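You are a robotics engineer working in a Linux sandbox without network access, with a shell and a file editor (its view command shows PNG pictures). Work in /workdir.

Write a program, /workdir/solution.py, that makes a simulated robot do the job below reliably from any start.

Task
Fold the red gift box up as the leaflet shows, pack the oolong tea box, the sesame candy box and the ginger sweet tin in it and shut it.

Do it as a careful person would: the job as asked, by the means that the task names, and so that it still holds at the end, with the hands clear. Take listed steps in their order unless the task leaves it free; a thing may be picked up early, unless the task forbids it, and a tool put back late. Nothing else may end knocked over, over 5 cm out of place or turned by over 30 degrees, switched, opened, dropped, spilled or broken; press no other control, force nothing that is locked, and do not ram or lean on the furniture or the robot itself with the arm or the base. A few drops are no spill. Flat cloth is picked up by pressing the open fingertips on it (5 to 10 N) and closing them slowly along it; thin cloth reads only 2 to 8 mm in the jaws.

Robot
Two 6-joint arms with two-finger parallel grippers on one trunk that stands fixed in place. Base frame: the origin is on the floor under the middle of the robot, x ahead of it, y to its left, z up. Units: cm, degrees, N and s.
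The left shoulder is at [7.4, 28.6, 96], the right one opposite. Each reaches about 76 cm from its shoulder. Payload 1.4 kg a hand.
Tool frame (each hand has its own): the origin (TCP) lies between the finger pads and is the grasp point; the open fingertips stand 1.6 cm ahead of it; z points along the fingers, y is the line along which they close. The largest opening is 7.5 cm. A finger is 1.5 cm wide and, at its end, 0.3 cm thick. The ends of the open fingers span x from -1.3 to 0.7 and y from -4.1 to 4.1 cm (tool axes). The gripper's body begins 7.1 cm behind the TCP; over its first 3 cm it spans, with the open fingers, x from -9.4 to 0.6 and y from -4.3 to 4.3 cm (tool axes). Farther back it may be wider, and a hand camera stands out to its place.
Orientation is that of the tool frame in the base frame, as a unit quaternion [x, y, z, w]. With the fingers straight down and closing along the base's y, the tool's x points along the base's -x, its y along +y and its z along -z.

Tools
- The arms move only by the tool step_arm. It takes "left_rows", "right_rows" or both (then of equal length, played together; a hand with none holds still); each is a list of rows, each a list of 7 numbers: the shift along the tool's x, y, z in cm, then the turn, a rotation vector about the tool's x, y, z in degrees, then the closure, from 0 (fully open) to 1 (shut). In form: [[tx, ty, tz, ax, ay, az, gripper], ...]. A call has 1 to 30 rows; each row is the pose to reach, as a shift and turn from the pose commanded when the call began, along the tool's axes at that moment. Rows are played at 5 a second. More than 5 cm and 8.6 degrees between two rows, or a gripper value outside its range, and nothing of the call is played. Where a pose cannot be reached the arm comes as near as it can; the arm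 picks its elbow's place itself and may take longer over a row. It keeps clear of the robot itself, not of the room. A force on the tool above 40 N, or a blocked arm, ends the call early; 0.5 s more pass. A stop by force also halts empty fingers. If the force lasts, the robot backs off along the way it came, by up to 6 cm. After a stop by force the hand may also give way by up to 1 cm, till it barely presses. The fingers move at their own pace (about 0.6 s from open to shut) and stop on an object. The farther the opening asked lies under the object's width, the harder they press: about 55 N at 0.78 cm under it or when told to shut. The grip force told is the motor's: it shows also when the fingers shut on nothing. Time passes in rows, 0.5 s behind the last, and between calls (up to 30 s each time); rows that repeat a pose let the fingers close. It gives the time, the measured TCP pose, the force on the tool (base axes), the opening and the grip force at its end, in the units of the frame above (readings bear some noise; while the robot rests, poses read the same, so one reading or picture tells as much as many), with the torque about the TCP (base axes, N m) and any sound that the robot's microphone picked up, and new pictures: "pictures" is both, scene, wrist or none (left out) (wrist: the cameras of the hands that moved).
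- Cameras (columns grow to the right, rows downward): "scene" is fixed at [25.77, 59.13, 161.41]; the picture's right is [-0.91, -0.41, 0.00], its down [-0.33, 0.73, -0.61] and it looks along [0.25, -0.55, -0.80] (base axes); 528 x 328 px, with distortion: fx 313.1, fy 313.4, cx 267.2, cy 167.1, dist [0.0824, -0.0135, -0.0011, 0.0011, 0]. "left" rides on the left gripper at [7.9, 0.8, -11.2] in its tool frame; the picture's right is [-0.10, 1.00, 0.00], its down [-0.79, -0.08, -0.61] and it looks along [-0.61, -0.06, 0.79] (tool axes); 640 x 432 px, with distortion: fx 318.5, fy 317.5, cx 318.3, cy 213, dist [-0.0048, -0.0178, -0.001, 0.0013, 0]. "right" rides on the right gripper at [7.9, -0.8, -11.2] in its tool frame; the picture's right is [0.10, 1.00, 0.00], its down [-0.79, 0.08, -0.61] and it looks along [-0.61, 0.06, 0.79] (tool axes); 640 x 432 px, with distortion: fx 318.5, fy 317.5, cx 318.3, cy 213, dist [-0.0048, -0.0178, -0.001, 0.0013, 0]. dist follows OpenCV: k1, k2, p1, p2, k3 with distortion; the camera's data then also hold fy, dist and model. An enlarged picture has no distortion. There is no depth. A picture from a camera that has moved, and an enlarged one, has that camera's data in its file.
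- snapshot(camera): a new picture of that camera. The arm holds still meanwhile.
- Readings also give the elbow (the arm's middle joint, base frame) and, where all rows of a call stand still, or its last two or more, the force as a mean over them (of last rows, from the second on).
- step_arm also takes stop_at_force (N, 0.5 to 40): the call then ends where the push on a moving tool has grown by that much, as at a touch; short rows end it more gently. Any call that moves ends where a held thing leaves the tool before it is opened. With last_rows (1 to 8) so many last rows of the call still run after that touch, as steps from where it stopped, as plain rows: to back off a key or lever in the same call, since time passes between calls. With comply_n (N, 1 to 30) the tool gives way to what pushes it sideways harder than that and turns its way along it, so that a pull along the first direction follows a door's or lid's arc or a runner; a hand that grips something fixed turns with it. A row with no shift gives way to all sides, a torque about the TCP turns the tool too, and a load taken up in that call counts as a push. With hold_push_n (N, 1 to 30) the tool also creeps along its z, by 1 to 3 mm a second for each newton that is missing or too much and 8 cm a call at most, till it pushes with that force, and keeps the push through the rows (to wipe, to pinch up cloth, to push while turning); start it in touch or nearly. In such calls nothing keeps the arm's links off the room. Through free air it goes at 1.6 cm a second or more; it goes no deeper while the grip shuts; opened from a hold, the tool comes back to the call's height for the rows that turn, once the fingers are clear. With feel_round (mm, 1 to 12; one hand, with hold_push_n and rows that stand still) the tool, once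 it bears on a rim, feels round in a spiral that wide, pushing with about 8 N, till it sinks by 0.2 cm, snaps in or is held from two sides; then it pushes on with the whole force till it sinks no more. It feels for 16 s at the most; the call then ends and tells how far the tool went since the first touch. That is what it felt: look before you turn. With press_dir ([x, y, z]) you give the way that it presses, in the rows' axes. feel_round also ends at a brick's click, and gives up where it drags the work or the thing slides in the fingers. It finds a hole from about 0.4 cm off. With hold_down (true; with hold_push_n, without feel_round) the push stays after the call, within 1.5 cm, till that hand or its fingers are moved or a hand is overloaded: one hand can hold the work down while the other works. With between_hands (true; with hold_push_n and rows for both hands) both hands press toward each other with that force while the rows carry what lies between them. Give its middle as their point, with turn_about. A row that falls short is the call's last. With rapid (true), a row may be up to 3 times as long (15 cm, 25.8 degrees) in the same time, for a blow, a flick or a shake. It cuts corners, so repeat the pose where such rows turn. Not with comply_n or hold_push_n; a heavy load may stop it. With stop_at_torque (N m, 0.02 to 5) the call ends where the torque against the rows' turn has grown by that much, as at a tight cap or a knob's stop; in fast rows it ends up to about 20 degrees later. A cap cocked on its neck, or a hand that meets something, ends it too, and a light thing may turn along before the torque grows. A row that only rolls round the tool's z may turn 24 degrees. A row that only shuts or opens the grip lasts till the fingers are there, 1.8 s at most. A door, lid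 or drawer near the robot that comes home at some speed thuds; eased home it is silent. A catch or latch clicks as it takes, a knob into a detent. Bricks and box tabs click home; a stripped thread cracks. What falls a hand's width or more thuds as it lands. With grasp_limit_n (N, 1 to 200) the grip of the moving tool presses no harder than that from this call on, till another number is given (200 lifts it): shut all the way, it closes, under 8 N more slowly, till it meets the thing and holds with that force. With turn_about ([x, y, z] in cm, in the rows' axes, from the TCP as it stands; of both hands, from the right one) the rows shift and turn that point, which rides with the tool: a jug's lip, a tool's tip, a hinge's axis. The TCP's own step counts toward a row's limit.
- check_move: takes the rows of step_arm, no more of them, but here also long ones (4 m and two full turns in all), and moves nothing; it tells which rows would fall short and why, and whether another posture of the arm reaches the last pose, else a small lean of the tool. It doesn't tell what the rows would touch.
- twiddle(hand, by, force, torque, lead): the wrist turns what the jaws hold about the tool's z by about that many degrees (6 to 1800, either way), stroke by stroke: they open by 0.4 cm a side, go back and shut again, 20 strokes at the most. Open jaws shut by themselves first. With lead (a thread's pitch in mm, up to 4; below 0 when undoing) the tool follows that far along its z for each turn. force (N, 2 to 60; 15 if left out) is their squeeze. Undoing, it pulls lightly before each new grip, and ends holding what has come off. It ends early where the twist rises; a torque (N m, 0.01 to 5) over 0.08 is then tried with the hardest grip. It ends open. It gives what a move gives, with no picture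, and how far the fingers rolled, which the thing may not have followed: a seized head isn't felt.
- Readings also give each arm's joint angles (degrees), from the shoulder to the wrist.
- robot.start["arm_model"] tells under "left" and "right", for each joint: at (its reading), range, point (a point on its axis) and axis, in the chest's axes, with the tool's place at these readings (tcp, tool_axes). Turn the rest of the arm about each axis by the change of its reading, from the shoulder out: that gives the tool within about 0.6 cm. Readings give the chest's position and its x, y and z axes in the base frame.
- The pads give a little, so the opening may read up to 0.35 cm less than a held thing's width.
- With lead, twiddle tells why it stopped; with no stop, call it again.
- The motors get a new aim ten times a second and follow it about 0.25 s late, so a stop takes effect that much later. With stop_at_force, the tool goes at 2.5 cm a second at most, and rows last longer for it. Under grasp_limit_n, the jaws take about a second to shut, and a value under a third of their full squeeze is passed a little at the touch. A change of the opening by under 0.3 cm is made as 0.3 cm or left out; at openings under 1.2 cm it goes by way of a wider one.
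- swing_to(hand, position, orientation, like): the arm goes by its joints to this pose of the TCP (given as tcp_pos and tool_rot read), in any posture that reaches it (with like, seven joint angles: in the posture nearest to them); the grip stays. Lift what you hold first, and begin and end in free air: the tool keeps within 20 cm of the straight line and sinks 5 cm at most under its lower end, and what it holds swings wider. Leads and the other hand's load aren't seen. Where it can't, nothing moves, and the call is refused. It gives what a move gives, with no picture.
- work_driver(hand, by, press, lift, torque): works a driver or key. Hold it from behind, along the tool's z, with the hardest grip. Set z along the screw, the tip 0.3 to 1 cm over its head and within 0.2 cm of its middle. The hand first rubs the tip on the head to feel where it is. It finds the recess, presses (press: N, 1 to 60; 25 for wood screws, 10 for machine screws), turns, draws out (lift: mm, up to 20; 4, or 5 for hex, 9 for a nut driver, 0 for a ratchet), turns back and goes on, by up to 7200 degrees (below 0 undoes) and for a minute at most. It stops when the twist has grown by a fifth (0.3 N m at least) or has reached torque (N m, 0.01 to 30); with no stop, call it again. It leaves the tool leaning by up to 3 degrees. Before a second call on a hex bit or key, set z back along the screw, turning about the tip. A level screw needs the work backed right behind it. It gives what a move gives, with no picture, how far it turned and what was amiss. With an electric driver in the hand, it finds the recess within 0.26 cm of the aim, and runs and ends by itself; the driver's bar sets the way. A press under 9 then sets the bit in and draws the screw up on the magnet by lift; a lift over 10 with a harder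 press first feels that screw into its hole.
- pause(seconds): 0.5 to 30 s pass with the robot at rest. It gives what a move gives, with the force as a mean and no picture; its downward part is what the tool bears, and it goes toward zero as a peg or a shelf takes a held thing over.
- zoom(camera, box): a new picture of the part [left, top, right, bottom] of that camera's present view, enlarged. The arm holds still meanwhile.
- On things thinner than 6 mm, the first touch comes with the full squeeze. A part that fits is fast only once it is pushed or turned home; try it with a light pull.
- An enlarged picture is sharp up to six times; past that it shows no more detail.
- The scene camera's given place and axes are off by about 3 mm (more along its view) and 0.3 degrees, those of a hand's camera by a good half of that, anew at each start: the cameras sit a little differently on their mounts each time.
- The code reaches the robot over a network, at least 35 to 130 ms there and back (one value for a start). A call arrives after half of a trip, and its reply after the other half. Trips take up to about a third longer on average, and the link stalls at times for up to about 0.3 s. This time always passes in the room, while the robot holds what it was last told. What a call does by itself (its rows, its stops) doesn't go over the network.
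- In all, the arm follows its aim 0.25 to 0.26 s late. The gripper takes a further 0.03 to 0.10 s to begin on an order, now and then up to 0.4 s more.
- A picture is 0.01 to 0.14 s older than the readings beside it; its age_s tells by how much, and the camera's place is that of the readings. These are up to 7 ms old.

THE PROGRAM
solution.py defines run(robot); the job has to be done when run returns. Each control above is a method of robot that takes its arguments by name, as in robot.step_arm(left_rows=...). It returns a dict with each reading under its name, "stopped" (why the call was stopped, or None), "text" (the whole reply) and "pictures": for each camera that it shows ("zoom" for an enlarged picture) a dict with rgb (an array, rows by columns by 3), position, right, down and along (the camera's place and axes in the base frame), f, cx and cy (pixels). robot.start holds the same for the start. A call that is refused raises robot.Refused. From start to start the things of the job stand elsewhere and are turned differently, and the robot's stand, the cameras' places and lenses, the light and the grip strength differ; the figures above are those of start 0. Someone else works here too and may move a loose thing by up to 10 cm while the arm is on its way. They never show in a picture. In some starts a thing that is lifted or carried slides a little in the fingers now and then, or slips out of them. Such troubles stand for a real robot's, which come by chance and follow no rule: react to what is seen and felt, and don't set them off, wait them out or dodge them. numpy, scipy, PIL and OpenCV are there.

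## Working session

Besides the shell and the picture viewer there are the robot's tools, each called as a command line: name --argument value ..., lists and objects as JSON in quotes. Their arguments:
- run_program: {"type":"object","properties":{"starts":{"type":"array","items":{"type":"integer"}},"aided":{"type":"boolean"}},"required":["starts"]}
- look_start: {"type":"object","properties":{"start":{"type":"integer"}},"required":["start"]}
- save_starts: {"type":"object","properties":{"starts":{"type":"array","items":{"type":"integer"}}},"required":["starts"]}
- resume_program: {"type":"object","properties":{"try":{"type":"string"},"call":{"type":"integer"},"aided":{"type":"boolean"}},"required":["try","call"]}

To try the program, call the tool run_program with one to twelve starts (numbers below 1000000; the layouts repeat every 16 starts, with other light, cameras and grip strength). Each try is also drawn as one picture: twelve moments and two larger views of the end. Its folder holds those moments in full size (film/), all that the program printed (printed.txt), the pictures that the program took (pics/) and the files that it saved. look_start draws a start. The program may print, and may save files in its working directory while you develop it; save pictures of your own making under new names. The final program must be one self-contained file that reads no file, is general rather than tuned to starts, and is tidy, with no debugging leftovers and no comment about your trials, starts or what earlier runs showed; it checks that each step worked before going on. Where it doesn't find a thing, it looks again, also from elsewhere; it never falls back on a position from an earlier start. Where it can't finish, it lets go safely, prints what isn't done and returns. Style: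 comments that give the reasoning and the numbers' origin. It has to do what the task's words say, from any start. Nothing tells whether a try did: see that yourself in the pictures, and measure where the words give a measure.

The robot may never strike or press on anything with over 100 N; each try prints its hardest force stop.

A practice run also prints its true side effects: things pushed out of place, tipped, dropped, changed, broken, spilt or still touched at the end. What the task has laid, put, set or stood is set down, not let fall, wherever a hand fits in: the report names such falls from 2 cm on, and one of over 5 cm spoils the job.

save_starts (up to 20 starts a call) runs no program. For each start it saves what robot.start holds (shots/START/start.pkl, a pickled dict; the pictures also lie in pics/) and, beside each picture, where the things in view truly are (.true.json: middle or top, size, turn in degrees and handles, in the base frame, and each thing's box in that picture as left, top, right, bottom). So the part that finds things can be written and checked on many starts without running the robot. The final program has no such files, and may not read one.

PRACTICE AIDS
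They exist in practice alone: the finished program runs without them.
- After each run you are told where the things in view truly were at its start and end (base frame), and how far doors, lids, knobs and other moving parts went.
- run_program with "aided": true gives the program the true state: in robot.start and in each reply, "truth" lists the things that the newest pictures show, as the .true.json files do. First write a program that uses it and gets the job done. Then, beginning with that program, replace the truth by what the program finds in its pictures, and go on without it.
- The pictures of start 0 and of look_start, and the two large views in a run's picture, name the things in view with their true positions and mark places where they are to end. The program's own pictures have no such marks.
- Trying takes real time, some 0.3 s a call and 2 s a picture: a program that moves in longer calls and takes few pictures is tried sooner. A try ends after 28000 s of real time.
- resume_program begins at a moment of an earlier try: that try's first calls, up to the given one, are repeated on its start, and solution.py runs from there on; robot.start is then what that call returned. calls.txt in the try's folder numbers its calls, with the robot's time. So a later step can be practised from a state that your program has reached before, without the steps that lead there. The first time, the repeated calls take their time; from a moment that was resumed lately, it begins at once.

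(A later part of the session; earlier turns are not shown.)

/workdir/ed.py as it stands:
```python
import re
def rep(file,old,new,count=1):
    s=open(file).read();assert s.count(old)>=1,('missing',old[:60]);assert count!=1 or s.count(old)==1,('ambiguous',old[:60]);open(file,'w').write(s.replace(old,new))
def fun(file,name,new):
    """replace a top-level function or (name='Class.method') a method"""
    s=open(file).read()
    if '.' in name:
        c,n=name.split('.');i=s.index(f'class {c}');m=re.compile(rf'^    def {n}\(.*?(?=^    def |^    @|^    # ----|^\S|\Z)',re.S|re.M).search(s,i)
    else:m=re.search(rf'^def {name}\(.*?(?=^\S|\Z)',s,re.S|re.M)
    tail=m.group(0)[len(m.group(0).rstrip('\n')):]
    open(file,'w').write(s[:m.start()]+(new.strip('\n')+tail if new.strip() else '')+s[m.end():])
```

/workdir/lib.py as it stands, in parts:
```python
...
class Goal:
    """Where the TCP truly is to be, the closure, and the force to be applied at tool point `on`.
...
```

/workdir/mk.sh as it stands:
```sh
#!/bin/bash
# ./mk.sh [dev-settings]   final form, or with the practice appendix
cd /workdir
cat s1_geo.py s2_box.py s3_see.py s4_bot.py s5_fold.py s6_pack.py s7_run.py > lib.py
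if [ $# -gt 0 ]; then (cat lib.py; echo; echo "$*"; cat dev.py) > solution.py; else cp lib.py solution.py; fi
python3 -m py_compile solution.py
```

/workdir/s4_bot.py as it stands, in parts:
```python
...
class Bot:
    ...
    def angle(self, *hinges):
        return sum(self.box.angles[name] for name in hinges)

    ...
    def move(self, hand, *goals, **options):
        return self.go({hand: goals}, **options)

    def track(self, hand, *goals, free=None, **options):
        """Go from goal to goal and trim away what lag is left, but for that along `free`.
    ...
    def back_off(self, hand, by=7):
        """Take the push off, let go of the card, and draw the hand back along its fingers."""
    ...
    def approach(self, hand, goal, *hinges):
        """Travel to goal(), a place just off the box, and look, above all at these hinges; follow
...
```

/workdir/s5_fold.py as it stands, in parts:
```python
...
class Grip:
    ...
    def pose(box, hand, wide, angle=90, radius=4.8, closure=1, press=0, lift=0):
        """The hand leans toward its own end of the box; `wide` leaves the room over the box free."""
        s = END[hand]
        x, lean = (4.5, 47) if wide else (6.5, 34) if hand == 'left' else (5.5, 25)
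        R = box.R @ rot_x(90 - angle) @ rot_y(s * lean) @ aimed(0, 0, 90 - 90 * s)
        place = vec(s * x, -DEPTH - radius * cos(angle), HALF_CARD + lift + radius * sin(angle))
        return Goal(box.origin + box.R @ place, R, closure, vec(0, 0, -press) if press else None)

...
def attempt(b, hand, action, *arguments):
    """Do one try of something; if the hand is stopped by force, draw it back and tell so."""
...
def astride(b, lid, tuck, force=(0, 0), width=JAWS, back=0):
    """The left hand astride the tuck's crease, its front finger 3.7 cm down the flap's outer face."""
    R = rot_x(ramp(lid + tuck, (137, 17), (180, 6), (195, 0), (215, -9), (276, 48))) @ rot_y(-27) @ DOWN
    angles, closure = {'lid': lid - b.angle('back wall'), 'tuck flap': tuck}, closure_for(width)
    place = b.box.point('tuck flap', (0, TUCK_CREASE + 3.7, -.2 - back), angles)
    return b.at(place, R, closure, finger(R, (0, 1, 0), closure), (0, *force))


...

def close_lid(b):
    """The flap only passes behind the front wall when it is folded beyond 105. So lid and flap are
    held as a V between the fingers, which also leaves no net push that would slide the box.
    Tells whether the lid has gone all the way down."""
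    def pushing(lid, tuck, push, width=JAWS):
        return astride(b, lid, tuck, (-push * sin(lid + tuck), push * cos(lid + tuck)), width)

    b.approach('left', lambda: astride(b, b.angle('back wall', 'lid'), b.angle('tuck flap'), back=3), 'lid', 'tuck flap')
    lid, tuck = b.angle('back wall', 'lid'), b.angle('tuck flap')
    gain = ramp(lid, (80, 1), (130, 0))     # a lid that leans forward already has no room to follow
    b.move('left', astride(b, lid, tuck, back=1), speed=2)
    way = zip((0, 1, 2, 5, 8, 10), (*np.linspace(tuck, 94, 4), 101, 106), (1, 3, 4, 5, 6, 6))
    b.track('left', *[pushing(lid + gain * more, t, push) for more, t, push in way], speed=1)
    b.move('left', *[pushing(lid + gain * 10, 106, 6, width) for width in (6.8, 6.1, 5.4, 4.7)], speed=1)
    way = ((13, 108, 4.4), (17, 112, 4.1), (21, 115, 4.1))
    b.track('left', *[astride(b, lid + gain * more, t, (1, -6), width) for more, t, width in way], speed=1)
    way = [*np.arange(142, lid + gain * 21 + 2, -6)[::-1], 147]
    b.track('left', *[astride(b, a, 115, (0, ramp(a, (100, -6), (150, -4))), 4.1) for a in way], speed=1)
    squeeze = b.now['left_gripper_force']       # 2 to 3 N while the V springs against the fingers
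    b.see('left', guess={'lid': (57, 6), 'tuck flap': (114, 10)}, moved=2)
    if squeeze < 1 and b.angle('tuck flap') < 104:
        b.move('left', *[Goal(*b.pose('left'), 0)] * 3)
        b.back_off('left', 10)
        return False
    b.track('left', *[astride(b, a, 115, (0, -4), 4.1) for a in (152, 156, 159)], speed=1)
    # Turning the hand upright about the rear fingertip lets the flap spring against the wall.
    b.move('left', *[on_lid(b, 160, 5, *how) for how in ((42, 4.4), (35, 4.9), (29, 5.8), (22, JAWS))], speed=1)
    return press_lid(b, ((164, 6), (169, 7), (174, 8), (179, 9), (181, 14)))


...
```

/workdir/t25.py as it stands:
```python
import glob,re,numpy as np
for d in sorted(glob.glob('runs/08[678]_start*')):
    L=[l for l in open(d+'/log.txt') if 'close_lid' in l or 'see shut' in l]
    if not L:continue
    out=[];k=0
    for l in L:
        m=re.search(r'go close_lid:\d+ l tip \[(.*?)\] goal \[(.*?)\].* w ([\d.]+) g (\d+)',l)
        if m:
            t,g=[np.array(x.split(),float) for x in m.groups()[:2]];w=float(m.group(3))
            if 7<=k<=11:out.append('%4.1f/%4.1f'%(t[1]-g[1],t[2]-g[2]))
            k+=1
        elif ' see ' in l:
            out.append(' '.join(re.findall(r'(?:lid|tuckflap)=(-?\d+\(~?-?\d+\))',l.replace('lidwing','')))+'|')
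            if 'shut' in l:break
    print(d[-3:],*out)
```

```bash
cd /workdir && python3 t25.py; sed -n 145,200p s4_bot.py; sed -n 268,282p s4_bot.py
```

```text
t76 -24(-23) 50(49)|  0.8/ 0.1  0.5/-0.1  1.2/ 0.1 -0.1/ 0.1 -0.8/ 0.0 57(56) 113(115)| 85(92) 91(88)|
t78 -24(-22) 52(51)|  0.8/ 0.4  0.5/ 0.0  1.1/ 0.2 -0.1/ 0.3 -2.1/-0.5 63(55) 102(118)| 117(92) 62(88)|
t79 -20(-18) 58(56)|  0.8/ 0.1  0.4/-0.2  0.8/ 0.0  0.2/ 0.1 -0.6/-0.1 56(56) 114(113)| 86(91) 90(88)|
t80 -15(-13) 53(52)|  0.9/ 0.5  0.3/-0.1  0.4/ 0.2 -0.9/-0.2 -0.9/-0.2 58(56) 102(121)| 106(92) 66(88)|
t81 -30(-29) 67(67)|  0.7/ 0.0  0.4/-0.2  1.2/ 0.0  1.0/ 0.4  0.4/ 0.5 54(54) 114(122)| 83(83) 89(96)|
t85 -14(-12) 56(55)|  0.9/ 0.5 -0.2/-0.6  0.0/-0.7  0.0/-0.8  0.6/-0.2 63(57) 98(114)| 105(92) 69(88)|
t87 -18(-17) 59(58)|  0.8/ 0.2  0.5/-0.3  0.8/ 0.1  0.2/ 0.2 -0.3/ 0.0 59(55) 98(112)| 84(91) 89(88)|
t88 -19(-17) 55(54)|  0.8/ 0.2  0.5/ 0.0  0.9/ 0.2  0.1/ 0.2 -1.0/-0.1 58(56) 113(113)| 91(92) 84(88)|
t91 -29(-27) 49(47)|  0.8/ 0.2  0.3/-0.2  1.1/ 0.0  0.8/ 0.4 -0.5/ 0.2 61(56) 111(113)| 87(92) 87(88)|
t92 -4(-2) 64(63)|  0.9/ 0.3  0.5/-0.6  0.1/-0.4  0.5/ 0.1 -0.2/-0.4 57(54) 113(120)| 117(92) 90(88)|
t93 -20(-19) 54(53)| -1.4/-2.7 -1.4/-2.8 -0.8/-2.4 -0.7/-1.8 -0.7/-1.3 62(54) 101(122)| 78(92) 105(88)| 82(92) 106(88)| 81(91) 90(88)| 81(91) 89(88)| 81(91) 89(88)| 81(91) 89(88)| 82(91) 88(88)| 83(91) 89(88)| 82(91) 89(88)| 81(91) 88(88)|
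t94 -18(-16) 56(57)|  1.1/ 0.6  0.5/ 0.0  0.6/ 0.2 -0.8/-0.1 -1.0/-0.1 60(57) 112(113)| 105(92) 76(88)|
t95 -20(-19) 57(56)|  0.8/ 0.2  0.5/-0.1  1.1/ 0.1  0.1/ 0.1 -0.6/-0.6 59(58) 110(110)| 87(92) 88(88)|
t96 -20(-18) 51(53)|  0.9/ 0.1  0.6/ 0.0  1.1/ 0.1  0.1/ 0.2 -0.7/ 0.0 58(55) 98(116)| 78(92) 94(88)| 85(92) 89(88)| 86(91) 88(88)| 86(91) 89(88)|
t97 -23(-22) 59(57)|  0.8/ 0.1  0.5/-0.2  1.1/ 0.1  0.1/ 0.2 -0.6/ 0.0 55(54) 114(123)| 83(92) 90(88)| 84(92) 88(88)| 79(91) 90(88)| 81(91) 90(88)| 81(91) 90(88)| 85(92) 88(88)| 80(92) 90(88)| 80(92) 90(88)| 80(92) 89(88)| 79(92) 89(88)|
t98 -4(-2) 51(47)|  0.6/ 0.5  0.3/-1.5  0.4/-1.1  0.8/-0.4  0.3/-0.2 59(57) 114(119)| 103(92) 90(88)|
100 -11(-9) 53(48)|  1.0/ 0.3  0.4/-0.3 -0.1/-0.4  0.1/-0.5  0.6/ 0.0 58(56) 114(116)| 128(91) 50(88)|
101 -13(-11) 48(47)|  0.8/ 0.8 -0.1/-0.1 -0.4/-0.7  0.2/-0.8  0.6/-0.4 58(56) 102(119)| 131(92) 19(88)|
102 -18(-17) 58(58)|  0.9/ 0.5  0.6/ 0.1  0.5/ 0.1 -0.9/-0.5 -0.3/-0.7 63(55) 103(124)| 108(92) 63(88)|
103 -23(-22) 57(57)|  0.8/ 0.1  0.4/-0.2  1.1/ 0.1  0.3/ 0.3 -0.9/-0.2 55(53) 101(121)| 87(92) 89(88)|
105 -18(-17) 54(51)|  1.0/ 0.2  0.5/-0.2  0.6/ 0.0  0.1/ 0.2 -0.5/-0.2 59(56) 101(117)| 111(92) 87(88)|
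106 -23(-20) 57(54)|  0.7/ 0.0  0.5/-0.1  1.0/ 0.0  0.5/ 0.3 -0.4/ 0.1 63(55) 100(112)| 95(91) 77(88)|
109 -2(-2) 52(53)|  0.7/ 0.3  0.4/-0.3 -0.1/-0.2  0.0/-0.3 -0.2/-0.4 63(59) 98(109)| 91(92) 85(88)|
111 -19(-18) 54(53)|  1.0/ 0.2  0.6/-0.2  0.8/ 0.0  0.3/ 0.2 -0.9/-0.3 56(54) 114(113)| 87(92) 90(88)|
112 -18(-16) 50(48)|  1.0/ 0.3  0.4/ 0.0  0.7/ 0.2 -0.5/ 0.0 -0.6/ 0.0 63(56) 104(115)| 86(91) 89(88)|
113 -12(-11) 54(54)|  0.6/ 0.6 -0.2/-1.7 -0.2/-2.0  0.3/-1.2  0.5/-0.3 46(45) 124(138)| 85(83) 88(96)|
114 -55(-50) 66(86)| -54(-44) 56(52)| -32(-30) 60(59)|  0.3/ 0.7 -0.3/ 0.3 -0.7/-0.2 -0.6/-0.4  0.1/-0.1 62(56) 97(110)| 87(91) 88(88)|
        return done

    def go(self, goals, speed=3., turn=8., **options):
        """Move one or both hands through their lists of goals; gives the replies' text."""
        rows = {h: self.rows(h, goals[h], speed, turn) for h in goals}
        count = max(map(len, rows.values()))
        rows = {h: r + r[-1:] * (count - len(r)) for h, r in rows.items()}
        text = ''
        while count:
            done = self.play(rows, **options)
            rows, count = {h: r[done:] for h, r in rows.items()}, count - done
            text, stop = text + self.now['text'], self.now['stopped']
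            if not stop:
                continue
            for h in END.keys() - rows.keys():      # the stop has ended the other hand's push
                if h in self.goal and self.goal[h].force is not None:
                    self.play({h: self.rows(h, [self.goal[h]], 1.5, 8)})
            if 'left the tool' not in stop:
                raise Bumped(text)
            if any(self.load[h] for h in rows):
                raise Dropped(text)
        return text

    def move(self, hand, *goals, **options):
        return self.go({hand: goals}, **options)

    def track(self, hand, *goals, free=None, **options):
        """Go from goal to goal and trim away what lag is left, but for that along `free`.

        The wrist gives up to 0.65 cm for each newton, so a pushing tip would leave its path.
        """
        weight, limit = vec(1, 1, 1, .35, .35, .35), vec(2.5, 2.5, 2.5, 9, 9, 5)
        for goal in goals:
            self.move(hand, goal, **options)
            p, R = self.pose(hand)
            lag = np.r_[goal.p - p, to_vector(goal.R @ R.T)]
            if free is not None:
                n = goal.force / np.linalg.norm(goal.force) if free is True else self.box.R @ free
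                lag[:3] -= n * (n @ (goal.p + goal.R @ TIP - p - R @ TIP))
            J = weight[:, None] * self.arm[hand].jacobian(self.joints(hand))
            step = J.T @ np.linalg.solve(J @ J.T + .002 * np.eye(6), weight * lag)
            self.trim[hand] = np.clip(self.trim[hand] + .7 * step, -limit, limit)

    def pinch(self, hand, goal, force=45):
        """Shut the jaws, which may be half a second late; tells whether there is card between them."""
        for _ in range(4):
            self.move(hand, goal, goal, grasp_limit_n=force)
            if self.now[hand + '_gripper_force'] > 20 or self.width(hand) < .3:
                break
        return self.width(hand) > .08

    def relax(self, hand):
        self.trim[hand] = np.zeros(6)

    def wait(self, seconds):
        self.now = self.robot.pause(seconds=seconds)
            self.travel(hand, Goal((32, 38 if hand == 'left' else -30, 96), DOWN))

    def back_off(self, hand, by=7):
        """Take the push off, let go of the card, and draw the hand back along its fingers."""
        self.relax(hand)
        p, R = self.pose(hand)
        self.move(hand, Goal(p - .5 * R[:, 2], R), speed=1.5)
        if self.width(hand) > .08 and not self.load[hand]:
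            wide = closure_for(3 if self.width(hand) < .6 else JAWS)
            self.move(hand, *[Goal(p - .5 * R[:, 2], R, min(wide, self.closure[hand]))] * 4, grasp_limit_n=40)
        self.move(hand, Goal(p - by * R[:, 2] + (0, 0, 2), R), speed=1.5)

    # ---- pictures

    def view(self, camera):
```

```bash
cd /workdir && cat > e4.py <<'EOF'
from ed import *
rep('s5_fold.py', "def close_lid(b):", "def close_lid(b, choosy):")
rep('s5_fold.py', """    b.approach('left', lambda: astride(b, b.angle('back wall', 'lid'), b.angle('tuck flap'), back=3), 'lid', 'tuck flap')
    lid, tuck""", """    def sag():
        return b.goal['left'].p[2] - b.pose('left')[0][2]

    def give_up():
        b.move('left', *[Goal(*b.pose('left'), 0)] * 3)
        b.back_off('left', 10)
        return False

    b.approach('left', lambda: astride(b, b.angle('back wall', 'lid'), b.angle('tuck flap'), back=3),
               'lid', 'tuck flap')
    lid, tuck""")
rep('s5_fold.py', """    b.move('left', *[pushing(lid + gain * 10, 106, 6, width) for width in (6.8, 6.1, 5.4, 4.7)], speed=1)
""", """    before = sag()
    b.move('left', *[pushing(lid + gain * 10, 106, 6, width) for width in (6.8, 6.1, 5.4, 4.7)], speed=1)
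    if choosy and sag() - before > 1.6:         # held that low, the flap would be creased flat and lose its spring
        return give_up()
""")
rep('s5_fold.py', """        b.move('left', *[Goal(*b.pose('left'), 0)] * 3)
        b.back_off('left', 10)
        return False
    b.track('left', *[astride(b, a, 115, (0, -4)""", """        return give_up()
    b.track('left', *[astride(b, a, 115, (0, -4)""")
rep('s5_fold.py', """    for _ in range(4):
        home = attempt(b, 'left', close_lid if b.angle('lid') < 70 else press_again)
""", """    for tries in range(5):
        home = attempt(b, 'left', close_lid, tries < 2) if b.angle('lid') < 70 else attempt(b, 'left', press_again)
""")
EOF
python3 e4.py; grep -n "on_tuck\|close_lid" s*.py dry.py mk.sh dev*.py 2>/dev/null | grep -v "^solution"; ./mk.sh; time python3 dry.py 3 10 2>&1 | tail -40
```

```text
s5_fold.py:1039:def on_tuck(b, lid, tuck, off=0, closure=1):
s5_fold.py:1051:    b.approach('left', lambda: on_tuck(b, *as_seen(), 7, .4), 'lid', 'tuck flap')
s5_fold.py:1053:    b.track('left', *[on_tuck(b, lid, tuck, off, .4) for off in (6, 4, 0)], speed=2)
s5_fold.py:1054:    if b.pinch('left', on_tuck(b, lid, tuck)):
s5_fold.py:1055:        b.track('left', *[on_tuck(b, *angles) for angles in np.linspace((lid, tuck), (44, 101), 9)[1:]], speed=1.5)
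s5_fold.py:1059:        b.move('left', on_tuck(b, 53, 82), on_tuck(b, 62, 66), on_tuck(b, lid, tuck), speed=1.5)
s5_fold.py:1060:    b.move('left', *[on_tuck(b, lid, tuck, closure=.55)] * 2)
s5_fold.py:1061:    b.move('left', on_tuck(b, lid, tuck, 7, .55), speed=2)
s5_fold.py:1092:def close_lid(b, choosy):
s5_fold.py:1156:        home = attempt(b, 'left', close_lid, tries < 2) if b.angle('lid') < 70 else attempt(b, 'left', press_again)
3 calls 526 pics 145 t 1198 cpu 26 drags 1 [44. 17.  0.] [ 41.5  26.  -89. ] [ 42.8  12.  -89. ] [  41.   12. -122.] [ 42.5  12.  -91. ] [ 42.5  12.  -91. ] [ 41.  11. -92.] [(282, 20, 10, 20), (282, 25, 0, 25), (180, 15, 0, 15)]
    drag:1316lr trunk-0.2; set_backstop:1654r tray-1.5; bend_lid_back:1698r tray-0.6; __init__:1346l trunk-0.0; __init__:1347l trunk-0.0; carry:1380l trunk-0.1; roll_side:2059r trunk-0.2
10 calls 548 pics 153 t 1230 cpu 23 drags 3 [45. 13.  0.] [ 42.5  22.  -89. ] [ 42.8  12.  -89. ] [  41.   12. -122.] [ 42.5  12.  -91. ] [ 42.5  12.  -91. ] [ 41.  11. -92.] [(185, 15, 10, 20), (185, 20, 0, 25), (270, 15, 0, 15)]
    __init__:1346l trunk-0.2; __init__:1347l trunk-0.2; carry:1380l trunk-0.1; pick:2497r trunk-0.4; pick:2505r trunk-0.8; pick:2516r trunk-0.6
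real	0m49.960s
user	0m49.626s
sys	0m0.167s
```

```bash
cd /workdir && ./mk.sh "MODE='vision';FILM=0;WATCH='tuck|lid'" && cp lib.py old/lib_089.py
```

```text
(no output)
```

run_program --starts '[116,117,118,119,120,121,122,123,124,125,126,127]' --aided true

```text
start 116: the program ran to its end; ended at 1447 s after 917 calls; force stops 0; side effects: none; picture: runs/089_start116/film.png
truly, at the start (base frame, cm): red gift box middle [36.2, 15.2, 74.1], turned -87.0 degrees; oolong tea box middle [56.4, -20.7, 75.5], turned 97.0 degrees; red gift box inside top [36.6, 15.2, 74.3], turned -87.0 degrees; sesame candy box middle [48.9, -21.7, 75.3], turned 97.0 degrees; ginger sweet tin middle [41.2, -22.7, 75.3], turned 97.0 degrees; red gift box right front ear middle [27.2, 1.8, 74.1], turned to -0.0 degrees (shut 90.0, open 0.0); red gift box front wall middle [26.4, 14.6, 74.1], turned to 0.0 degrees (shut 90.0, open 0.0); red gift box right outer wall middle [36.9, 1.4, 74.1], turned to 0.0 degrees (shut 90.0, open 0.0); red gift box right wall top middle [37.1, -2.3, 74.1], turned to 0.0 degrees (shut 90.0, open 0.0); red gift box right inner wall middle [37.3, -6.0, 74.1], turned to 0.0 degrees (shut 90.0, open 0.0); red gift box right back ear middle [46.5, 2.8, 74.1], turned to 0.0 degrees (shut 90.0, open 0.0); red gift box left front ear middle [25.8, 27.5, 74.1], turned to -0.0 degrees (shut 90.0, open 0.0); red gift box back wall middle [46.0, 15.7, 74.1], turned to -0.0 degrees (shut 90.0, open 0.0); red gift box left outer wall middle [35.5, 28.9, 74.1], turned to 0.0 degrees (shut 90.0, open 0.0); red gift box left wall top middle [35.3, 32.6, 74.1], turned to 0.0 degrees (shut 90.0, open 0.0); red gift box left back ear middle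 [45.2, 28.5, 74.1], turned to 0.0 degrees (shut 90.0, open 0.0)
truly, at the end (base frame, cm): red gift box middle [41.2, 11.0, 74.1], turned -92.0 degrees; red gift box left wall top middle [41.6, 21.1, 81.0], turned to 87.8 degrees (shut 90.0, open 0.0); red gift box left outer wall middle [41.6, 21.4, 77.6], turned to 89.6 degrees (shut 90.0, open 0.0); red gift box left lid wing middle [41.6, 20.2, 78.2], turned to 90.6 degrees (shut 90.0, open 0.0); gift tray middle [49.3, -21.6, 74.7], turned 97.0 degrees; red gift box lid middle [41.3, 11.0, 80.7], turned to 91.5 degrees (shut 90.0, open 0.0); red gift box front wall middle [34.8, 11.3, 77.5], turned to 89.4 degrees (shut 90.0, open 0.0); red gift box tuck flap middle [35.1, 11.3, 77.4], turned to 88.1 degrees (shut 90.0, open 0.0); red gift box right wall top middle [40.9, 1.0, 81.0], turned to 86.8 degrees (shut 90.0, open 0.0); red gift box back wall middle [47.6, 10.8, 77.6], turned to 90.6 degrees (shut 90.0, open 0.0); red gift box right outer wall middle [40.9, 0.7, 77.6], turned to 89.6 degrees (shut 90.0, open 0.0); red gift box right inner wall middle [40.9, 1.4, 77.6], turned to 92.6 degrees (shut 90.0, open 0.0); red gift box right lid wing middle [41.0, 1.9, 78.2], turned to 90.6 degrees (shut 90.0, open 0.0)
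truly, parts that move: red gift box right front ear turns from 90 (shut) to 0 (open) degrees: -0 at the start, -22.7 to 154.6 on the way, 89.6 at the end; red gift box front wall turns from 90 (shut) to 0 (open) degrees: 0 at the start, 0 to 144.6 on the way, 89.4 at the end; red gift box right outer wall turns from 90 (shut) to 0 (open) degrees: 0 at the start, 0 to 90.5 on the way, 89.6 at the end; red gift box right wall top turns from 90 (shut) to 0 (open) degrees: 0 at the start, -0.1 to 88.7 on the way, 86.8 at the end; red gift box right inner wall turns from 90 (shut) to 0 (open) degrees: 0 at the start, 0 to 137.5 on the way, 92.6 at the end; red gift box right back ear turns from 90 (shut) to 0 (open) degrees: 0 at the start, -69.8 to 152.9 on the way, 89.6 at the end; red gift box left front ear turns from 90 (shut) to 0 (open) degrees: -0 at the start, -22.7 to 147.3 on the way, 89.6 at the end; red gift box back wall turns from 90 (shut) to 0 (open) degrees: -0 at the start, -0 to 159.7 on the way, 90.6 at the end
The box is folded, packed and shut.

start 117: the program ran to its end; ended at 1472 s after 931 calls; force stops 0; side effects: none; picture: runs/089_start117/film.png
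truly, at the start (base frame, cm): red gift box middle [40.8, 11.5, 74.1], turned -77.0 degrees; oolong tea box middle [40.5, -36.4, 75.5], turned 5.0 degrees; red gift box inside top [41.2, 11.6, 74.3], turned -77.0 degrees; sesame candy box middle [39.8, -28.9, 75.3], turned 5.0 degrees; ginger sweet tin middle [39.1, -21.1, 75.3], turned 5.0 degrees; gift tray middle [39.8, -28.9, 74.7], turned 5.0 degrees; red gift box front wall middle [31.3, 9.3, 74.1], turned to 0.0 degrees (shut 90.0, open 0.0); red gift box right front ear middle [34.3, -3.2, 74.1], turned to -0.0 degrees (shut 90.0, open 0.0); red gift box left front ear middle [28.5, 21.8, 74.1], turned to -0.0 degrees (shut 90.0, open 0.0); red gift box right inner wall middle [45.6, -9.1, 74.1], turned to 0.0 degrees (shut 90.0, open 0.0); red gift box right outer wall middle [43.9, -1.9, 74.1], turned to 0.0 degrees (shut 90.0, open 0.0); red gift box right wall top middle [44.7, -5.6, 74.1], turned to 0.0 degrees (shut 90.0, open 0.0); red gift box left outer wall middle [37.7, 24.9, 74.1], turned to 0.0 degrees (shut 90.0, open 0.0); red gift box left wall top middle [36.8, 28.5, 74.1], turned to 0.0 degrees (shut 90.0, open 0.0); red gift box back wall middle [50.3, 13.7, 74.1], turned to -0.0 degrees (shut 90.0, open 0.0); red gift box right back ear middle [53.1, 1.1, 74.1], turned to 0.0 degrees (shut 90.0, open 0.0)
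truly, at the end (base frame, cm): red gift box middle [40.5, 11.4, 74.1], turned -92.0 degrees; gift tray middle [39.8, -28.9, 74.7], turned 5.0 degrees; red gift box left wall top middle [40.9, 21.4, 81.0], turned to 80.6 degrees (shut 90.0, open 0.0); red gift box left outer wall middle [40.9, 21.8, 77.6], turned to 89.7 degrees (shut 90.0, open 0.0); red gift box left inner wall middle [40.9, 21.1, 77.7], turned to 98.7 degrees (shut 90.0, open 0.0); red gift box left lid wing middle [40.9, 20.6, 78.2], turned to 90.0 degrees (shut 90.0, open 0.0); red gift box lid middle [40.5, 11.4, 80.7], turned to 91.5 degrees (shut 90.0, open 0.0); red gift box front wall middle [34.0, 11.7, 77.5], turned to 89.4 degrees (shut 90.0, open 0.0); red gift box tuck flap middle [34.4, 11.7, 77.4], turned to 88.1 degrees (shut 90.0, open 0.0); red gift box right wall top middle [40.1, 1.4, 81.0], turned to 79.9 degrees (shut 90.0, open 0.0); red gift box back wall middle [46.8, 11.2, 77.6], turned to 90.6 degrees (shut 90.0, open 0.0); red gift box right front ear middle [36.5, 1.6, 77.5], turned to 89.6 degrees (shut 90.0, open 0.0); red gift box right outer wall middle [40.0, 1.1, 77.6], turned to 89.7 degrees (shut 90.0, open 0.0); red gift box right inner wall middle [40.1, 1.8, 77.7], turned to 99.4 degrees (shut 90.0, open 0.0); red gift box right lid wing middle [40.2, 2.2, 78.2], turned to 90.2 degrees (shut 90.0, open 0.0)
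truly, parts that move: red gift box front wall turns from 90 (shut) to 0 (open) degrees: 0 at the start, 0 to 142.5 on the way, 89.4 at the end; red gift box right front ear turns from 90 (shut) to 0 (open) degrees: -0 at the start, -16.9 to 156.9 on the way, 89.6 at the end; red gift box left front ear turns from 90 (shut) to 0 (open) degrees: -0 at the start, -16.9 to 147.4 on the way, 89.6 at the end; red gift box right inner wall turns from 90 (shut) to 0 (open) degrees: 0 at the start, 0 to 136.6 on the way, 99.4 at the end; red gift box right outer wall turns from 90 (shut) to 0 (open) degrees: 0 at the start, -0.1 to 90.5 on the way, 89.7 at the end; red gift box right wall top turns from 90 (shut) to 0 (open) degrees: 0 at the start, -0.1 to 81.7 on the way, 79.9 at the end; red gift box left outer wall turns from 90 (shut) to 0 (open) degrees: 0 at the start, 0 to 90.5 on the way, 89.7 at the end; red gift box left wall top turns from 90 (shut) to 0 (open) degrees: 0 at the start, 0 to 82.1 on the way, 80.6 at the end
The box is folded, packed and shut.

start 118: the program ran to its end; ended at 1456 s after 906 calls; force stops 0; side effects: none; picture: runs/089_start118/film.png
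truly, at the start (base frame, cm): red gift box middle [37.0, 29.0, 74.1], turned -52.0 degrees; oolong tea box middle [58.6, -10.9, 75.5], turned 132.0 degrees; red gift box inside top [37.3, 29.2, 74.3], turned -52.0 degrees; sesame candy box middle [52.9, -16.0, 75.3], turned 132.0 degrees; ginger sweet tin middle [47.1, -21.2, 75.3], turned 132.0 degrees; red gift box front wall middle [29.3, 22.9, 74.1], turned to 0.0 degrees (shut 90.0, open 0.0); red gift box right front ear middle [37.4, 12.9, 74.1], turned to -0.0 degrees (shut 90.0, open 0.0); red gift box right outer wall middle [45.5, 18.2, 74.1], turned to 0.0 degrees (shut 90.0, open 0.0); red gift box left front ear middle [21.4, 33.1, 74.1], turned to -0.0 degrees (shut 90.0, open 0.0); red gift box right wall top middle [47.8, 15.2, 74.1], turned to 0.0 degrees (shut 90.0, open 0.0); red gift box right inner wall middle [50.1, 12.4, 74.1], turned to 0.0 degrees (shut 90.0, open 0.0); red gift box left outer wall middle [28.4, 39.8, 74.1], turned to 0.0 degrees (shut 90.0, open 0.0); red gift box back wall middle [44.7, 35.0, 74.1], turned to -0.0 degrees (shut 90.0, open 0.0); red gift box right back ear middle [52.5, 24.9, 74.1], turned to 0.0 degrees (shut 90.0, open 0.0); red gift box left wall top middle [26.1, 42.7, 74.1], turned to 0.0 degrees (shut 90.0, open 0.0); red gift box left inner wall middle [23.8, 45.6, 74.1], turned to 0.0 degrees (shut 90.0, open 0.0)
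truly, at the end (base frame, cm): red gift box middle [39.2, 11.0, 74.1], turned -90.0 degrees; red gift box left wall top middle [39.3, 21.0, 81.0], turned to 88.9 degrees (shut 90.0, open 0.0); red gift box left outer wall middle [39.3, 21.4, 77.6], turned to 89.6 degrees (shut 90.0, open 0.0); red gift box left lid wing middle [39.4, 20.2, 78.2], turned to 91.4 degrees (shut 90.0, open 0.0); red gift box lid middle [39.3, 11.0, 80.7], turned to 91.5 degrees (shut 90.0, open 0.0); red gift box front wall middle [32.8, 11.0, 77.5], turned to 89.4 degrees (shut 90.0, open 0.0); red gift box tuck flap middle [33.1, 11.0, 77.4], turned to 88.1 degrees (shut 90.0, open 0.0); gift tray middle [53.2, -15.8, 74.7], turned 132.0 degrees; red gift box back wall middle [45.6, 11.0, 77.6], turned to 90.6 degrees (shut 90.0, open 0.0); red gift box right wall top middle [39.2, 1.0, 81.0], turned to 82.9 degrees (shut 90.0, open 0.0); red gift box right front ear middle [35.7, 1.0, 77.5], turned to 89.6 degrees (shut 90.0, open 0.0); red gift box right outer wall middle [39.2, 0.7, 77.6], turned to 89.6 degrees (shut 90.0, open 0.0); red gift box right inner wall middle [39.2, 1.4, 77.7], turned to 96.5 degrees (shut 90.0, open 0.0); red gift box right lid wing middle [39.3, 2.0, 78.2], turned to 94.0 degrees (shut 90.0, open 0.0)
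truly, parts that move: red gift box front wall turns from 90 (shut) to 0 (open) degrees: 0 at the start, 0 to 144.8 on the way, 89.4 at the end; red gift box right front ear turns from 90 (shut) to 0 (open) degrees: -0 at the start, -23.2 to 151.6 on the way, 89.6 at the end; red gift box right outer wall turns from 90 (shut) to 0 (open) degrees: 0 at the start, 0 to 90.5 on the way, 89.6 at the end; red gift box left front ear turns from 90 (shut) to 0 (open) degrees: -0 at the start, -23.2 to 147.1 on the way, 89.6 at the end; red gift box right wall top turns from 90 (shut) to 0 (open) degrees: 0 at the start, -0.1 to 84.8 on the way, 82.9 at the end; red gift box right inner wall turns from 90 (shut) to 0 (open) degrees: 0 at the start, 0 to 136 on the way, 96.5 at the end; red gift box left outer wall turns from 90 (shut) to 0 (open) degrees: 0 at the start, 0 to 90.4 on the way, 89.6 at the end; red gift box back wall turns from 90 (shut) to 0 (open) degrees: -0 at the start, -0 to 160.1 on the way, 90.6 at the end
The box is folded, packed and shut.

start 119: the program ran to its end; ended at 1538 s after 1002 calls; force stops 0; side effects: none; picture: runs/089_start119/film.png
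truly, at the start (base frame, cm): red gift box middle [42.9, 9.0, 74.1], turned -133.0 degrees; oolong tea box middle [44.4, -20.3, 75.5], turned 133.0 degrees; red gift box inside top [43.1, 8.8, 74.3], turned -133.0 degrees; sesame candy box middle [38.8, -25.5, 75.3], turned 133.0 degrees; ginger sweet tin middle [33.2, -30.9, 75.3], turned 133.0 degrees; red gift box right front ear middle [27.0, 6.2, 74.1], turned to -0.0 degrees (shut 90.0, open 0.0); red gift box right outer wall middle [33.5, -1.0, 74.1], turned to 0.0 degrees (shut 90.0, open 0.0); red gift box right wall top middle [30.9, -3.8, 74.1], turned to 0.0 degrees (shut 90.0, open 0.0); red gift box right inner wall middle [28.4, -6.4, 74.1], turned to 0.0 degrees (shut 90.0, open 0.0); gift tray middle [38.8, -25.5, 74.7], turned 133.0 degrees; red gift box front wall middle [35.7, 15.7, 74.1], turned to 0.0 degrees (shut 90.0, open 0.0); red gift box right back ear middle [41.1, -7.0, 74.1], turned to 0.0 degrees (shut 90.0, open 0.0); red gift box right lid wing middle [49.1, -12.9, 74.1], turned to 0.0 degrees (shut 90.0, open 0.0); red gift box back wall middle [50.0, 2.3, 74.1], turned to -0.0 degrees (shut 90.0, open 0.0); red gift box left front ear middle [44.6, 25.0, 74.1], turned to -0.0 degrees (shut 90.0, open 0.0); red gift box left outer wall middle [52.2, 19.1, 74.1], turned to 0.0 degrees (shut 90.0, open 0.0)
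truly, at the end (base frame, cm): red gift box middle [40.9, 12.7, 74.1], turned -91.0 degrees; gift tray middle [38.9, -25.4, 74.7], turned 133.0 degrees; red gift box left wall top middle [41.0, 22.7, 81.0], turned to 82.9 degrees (shut 90.0, open 0.0); red gift box left front ear middle [37.4, 22.7, 77.5], turned to 89.6 degrees (shut 90.0, open 0.0); red gift box left outer wall middle [41.0, 23.0, 77.6], turned to 89.6 degrees (shut 90.0, open 0.0); red gift box left lid wing middle [41.1, 21.9, 78.2], turned to 89.5 degrees (shut 90.0, open 0.0); red gift box left inner wall middle [41.0, 22.3, 77.7], turned to 96.4 degrees (shut 90.0, open 0.0); red gift box lid middle [40.9, 12.7, 80.7], turned to 91.5 degrees (shut 90.0, open 0.0); red gift box front wall middle [34.4, 12.7, 77.5], turned to 89.4 degrees (shut 90.0, open 0.0); red gift box tuck flap middle [34.7, 12.7, 77.4], turned to 88.1 degrees (shut 90.0, open 0.0); red gift box back wall middle [47.2, 12.6, 77.6], turned to 90.6 degrees (shut 90.0, open 0.0); red gift box right wall top middle [40.7, 2.6, 81.0], turned to 81.0 degrees (shut 90.0, open 0.0); red gift box right outer wall middle [40.7, 2.3, 77.6], turned to 89.7 degrees (shut 90.0, open 0.0); red gift box right inner wall middle [40.7, 3.0, 77.7], turned to 98.3 degrees (shut 90.0, open 0.0)
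truly, parts that move: red gift box right front ear turns from 90 (shut) to 0 (open) degrees: -0 at the start, -13.8 to 152.8 on the way, 89.6 at the end; red gift box right outer wall turns from 90 (shut) to 0 (open) degrees: 0 at the start, 0 to 90.4 on the way, 89.7 at the end; red gift box right wall top turns from 90 (shut) to 0 (open) degrees: 0 at the start, -0.1 to 98.9 on the way, 81 at the end; red gift box right inner wall turns from 90 (shut) to 0 (open) degrees: 0 at the start, 0 to 106.9 on the way, 98.3 at the end; red gift box front wall turns from 90 (shut) to 0 (open) degrees: 0 at the start, 0 to 141.6 on the way, 89.4 at the end; red gift box right back ear turns from 90 (shut) to 0 (open) degrees: 0 at the start, -74.5 to 154.6 on the way, 89.6 at the end; red gift box right lid wing turns from 90 (shut) to 0 (open) degrees: 0 at the start, -2.3 to 153.2 on the way, 91.7 at the end; red gift box back wall turns from 90 (shut) to 0 (open) degrees: -0 at the start, -0 to 161.1 on the way, 90.6 at the end
The box is folded, packed and shut.

start 120: the program ran to its end; ended at 1443 s after 947 calls; force stops 0; side effects: none; picture: runs/089_start120/film.png
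truly, at the start (base frame, cm): red gift box middle [33.4, 21.9, 74.1], turned -66.0 degrees; oolong tea box middle [46.5, -15.9, 75.5], turned 104.0 degrees; red gift box inside top [33.8, 22.1, 74.3], turned -66.0 degrees; sesame candy box middle [39.2, -17.7, 75.3], turned 104.0 degrees; ginger sweet tin middle [31.6, -19.6, 75.3], turned 104.0 degrees; red gift box back wall middle [42.4, 25.9, 74.1], turned to -0.0 degrees (shut 90.0, open 0.0); red gift box front wall middle [24.4, 18.0, 74.1], turned to 0.0 degrees (shut 90.0, open 0.0); red gift box right outer wall middle [38.9, 9.3, 74.1], turned to 0.0 degrees (shut 90.0, open 0.0); red gift box right back ear middle [47.4, 14.0, 74.1], turned to 0.0 degrees (shut 90.0, open 0.0); red gift box right front ear middle [29.7, 6.2, 74.1], turned to -0.0 degrees (shut 90.0, open 0.0); red gift box left outer wall middle [27.8, 34.5, 74.1], turned to 0.0 degrees (shut 90.0, open 0.0); red gift box right wall top middle [40.4, 5.9, 74.1], turned to 0.0 degrees (shut 90.0, open 0.0); gift tray middle [39.2, -17.7, 74.7], turned 104.0 degrees; red gift box left back ear middle [37.1, 37.6, 74.1], turned to 0.0 degrees (shut 90.0, open 0.0); red gift box left front ear middle [19.4, 29.8, 74.1], turned to -0.0 degrees (shut 90.0, open 0.0); red gift box left wall top middle [26.3, 37.9, 74.1], turned to 0.0 degrees (shut 90.0, open 0.0)
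truly, at the end (base frame, cm): red gift box middle [40.0, 11.6, 74.1], turned -92.0 degrees; red gift box left wall top middle [40.4, 21.6, 81.0], turned to 85.1 degrees (shut 90.0, open 0.0); gift tray middle [39.7, -17.6, 74.7], turned 104.0 degrees; red gift box left outer wall middle [40.4, 21.9, 77.6], turned to 89.6 degrees (shut 90.0, open 0.0); red gift box left inner wall middle [40.4, 21.2, 77.7], turned to 94.2 degrees (shut 90.0, open 0.0); red gift box lid middle [40.1, 11.6, 80.7], turned to 91.5 degrees (shut 90.0, open 0.0); red gift box front wall middle [33.6, 11.8, 77.5], turned to 89.4 degrees (shut 90.0, open 0.0); red gift box tuck flap middle [33.9, 11.8, 77.4], turned to 88.1 degrees (shut 90.0, open 0.0); red gift box right wall top middle [39.6, 1.6, 81.0], turned to 83.7 degrees (shut 90.0, open 0.0); red gift box back wall middle [46.4, 11.4, 77.6], turned to 90.6 degrees (shut 90.0, open 0.0); red gift box right front ear middle [36.1, 1.7, 77.5], turned to 89.6 degrees (shut 90.0, open 0.0); red gift box right outer wall middle [39.6, 1.3, 77.6], turned to 89.6 degrees (shut 90.0, open 0.0); red gift box right inner wall middle [39.7, 2.0, 77.7], turned to 95.6 degrees (shut 90.0, open 0.0); red gift box right lid wing middle [39.8, 2.4, 78.2], turned to 90.7 degrees (shut 90.0, open 0.0)
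truly, parts that move: red gift box back wall turns from 90 (shut) to 0 (open) degrees: -0 at the start, -0 to 160.5 on the way, 90.6 at the end; red gift box front wall turns from 90 (shut) to 0 (open) degrees: 0 at the start, -0.1 to 142.6 on the way, 89.4 at the end; red gift box right outer wall turns from 90 (shut) to 0 (open) degrees: 0 at the start, 0 to 90.5 on the way, 89.6 at the end; red gift box right back ear turns from 90 (shut) to 0 (open) degrees: 0 at the start, -72.3 to 152.8 on the way, 89.6 at the end; red gift box right front ear turns from 90 (shut) to 0 (open) degrees: -0 at the start, -17.3 to 161.4 on the way, 89.6 at the end; red gift box left outer wall turns from 90 (shut) to 0 (open) degrees: 0 at the start, 0 to 90.4 on the way, 89.6 at the end; red gift box right wall top turns from 90 (shut) to 0 (open) degrees: 0 at the start, -0.1 to 85.7 on the way, 83.7 at the end; red gift box left back ear turns from 90 (shut) to 0 (open) degrees: 0 at the start, -72.3 to 157.4 on the way, 89.6 at the end
The box is folded, packed and shut.

start 121: the program ran to its end; ended at 1387 s after 897 calls; force stops 0; side effects: none; picture: runs/089_start121/film.png
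truly, at the start (base frame, cm): red gift box middle [43.3, 26.1, 74.1], turned -74.0 degrees; oolong tea box middle [45.5, -22.7, 75.5], turned 48.0 degrees; red gift box inside top [43.7, 26.2, 74.3], turned -74.0 degrees; sesame candy box middle [39.8, -17.7, 75.3], turned 48.0 degrees; ginger sweet tin middle [34.0, -12.5, 75.3], turned 48.0 degrees; red gift box front wall middle [33.9, 23.5, 74.1], turned to 0.0 degrees (shut 90.0, open 0.0); red gift box right front ear middle [37.5, 11.1, 74.1], turned to -0.0 degrees (shut 90.0, open 0.0); red gift box right outer wall middle [47.0, 12.9, 74.1], turned to 0.0 degrees (shut 90.0, open 0.0); red gift box left front ear middle [30.5, 35.9, 74.1], turned to -0.0 degrees (shut 90.0, open 0.0); red gift box right wall top middle [48.0, 9.3, 74.1], turned to 0.0 degrees (shut 90.0, open 0.0); red gift box left outer wall middle [39.6, 39.3, 74.1], turned to 0.0 degrees (shut 90.0, open 0.0); red gift box right inner wall middle [49.0, 5.7, 74.1], turned to 0.0 degrees (shut 90.0, open 0.0); red gift box back wall middle [52.7, 28.7, 74.1], turned to -0.0 degrees (shut 90.0, open 0.0); red gift box right back ear middle [56.1, 16.3, 74.1], turned to 0.0 degrees (shut 90.0, open 0.0); red gift box left wall top middle [38.6, 42.9, 74.1], turned to 0.0 degrees (shut 90.0, open 0.0); red gift box left back ear middle [49.1, 41.1, 74.1], turned to 0.0 degrees (shut 90.0, open 0.0)
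truly, at the end (base frame, cm): red gift box middle [41.7, 11.4, 74.1], turned -92.0 degrees; red gift box left wall top middle [41.9, 21.4, 81.0], turned to 88.7 degrees (shut 90.0, open 0.0); red gift box left front ear middle [38.4, 21.5, 77.5], turned to 89.6 degrees (shut 90.0, open 0.0); gift tray middle [39.9, -17.7, 74.7], turned 49.0 degrees; red gift box left outer wall middle [41.9, 21.8, 77.6], turned to 89.6 degrees (shut 90.0, open 0.0); red gift box left lid wing middle [42.0, 20.6, 78.2], turned to 90.9 degrees (shut 90.0, open 0.0); red gift box lid middle [41.7, 11.4, 80.7], turned to 91.2 degrees (shut 90.0, open 0.0); red gift box front wall middle [35.2, 11.6, 77.5], turned to 89.4 degrees (shut 90.0, open 0.0); red gift box tuck flap middle [35.5, 11.6, 77.4], turned to 88.4 degrees (shut 90.0, open 0.0); red gift box right wall top middle [41.4, 1.4, 81.0], turned to 80.5 degrees (shut 90.0, open 0.0); red gift box back wall middle [48.0, 11.3, 77.6], turned to 90.9 degrees (shut 90.0, open 0.0); red gift box right outer wall middle [41.4, 1.1, 77.6], turned to 89.7 degrees (shut 90.0, open 0.0); red gift box right inner wall middle [41.4, 1.8, 77.7], turned to 98.8 degrees (shut 90.0, open 0.0); red gift box right lid wing middle [41.5, 2.4, 78.2], turned to 93.8 degrees (shut 90.0, open 0.0)
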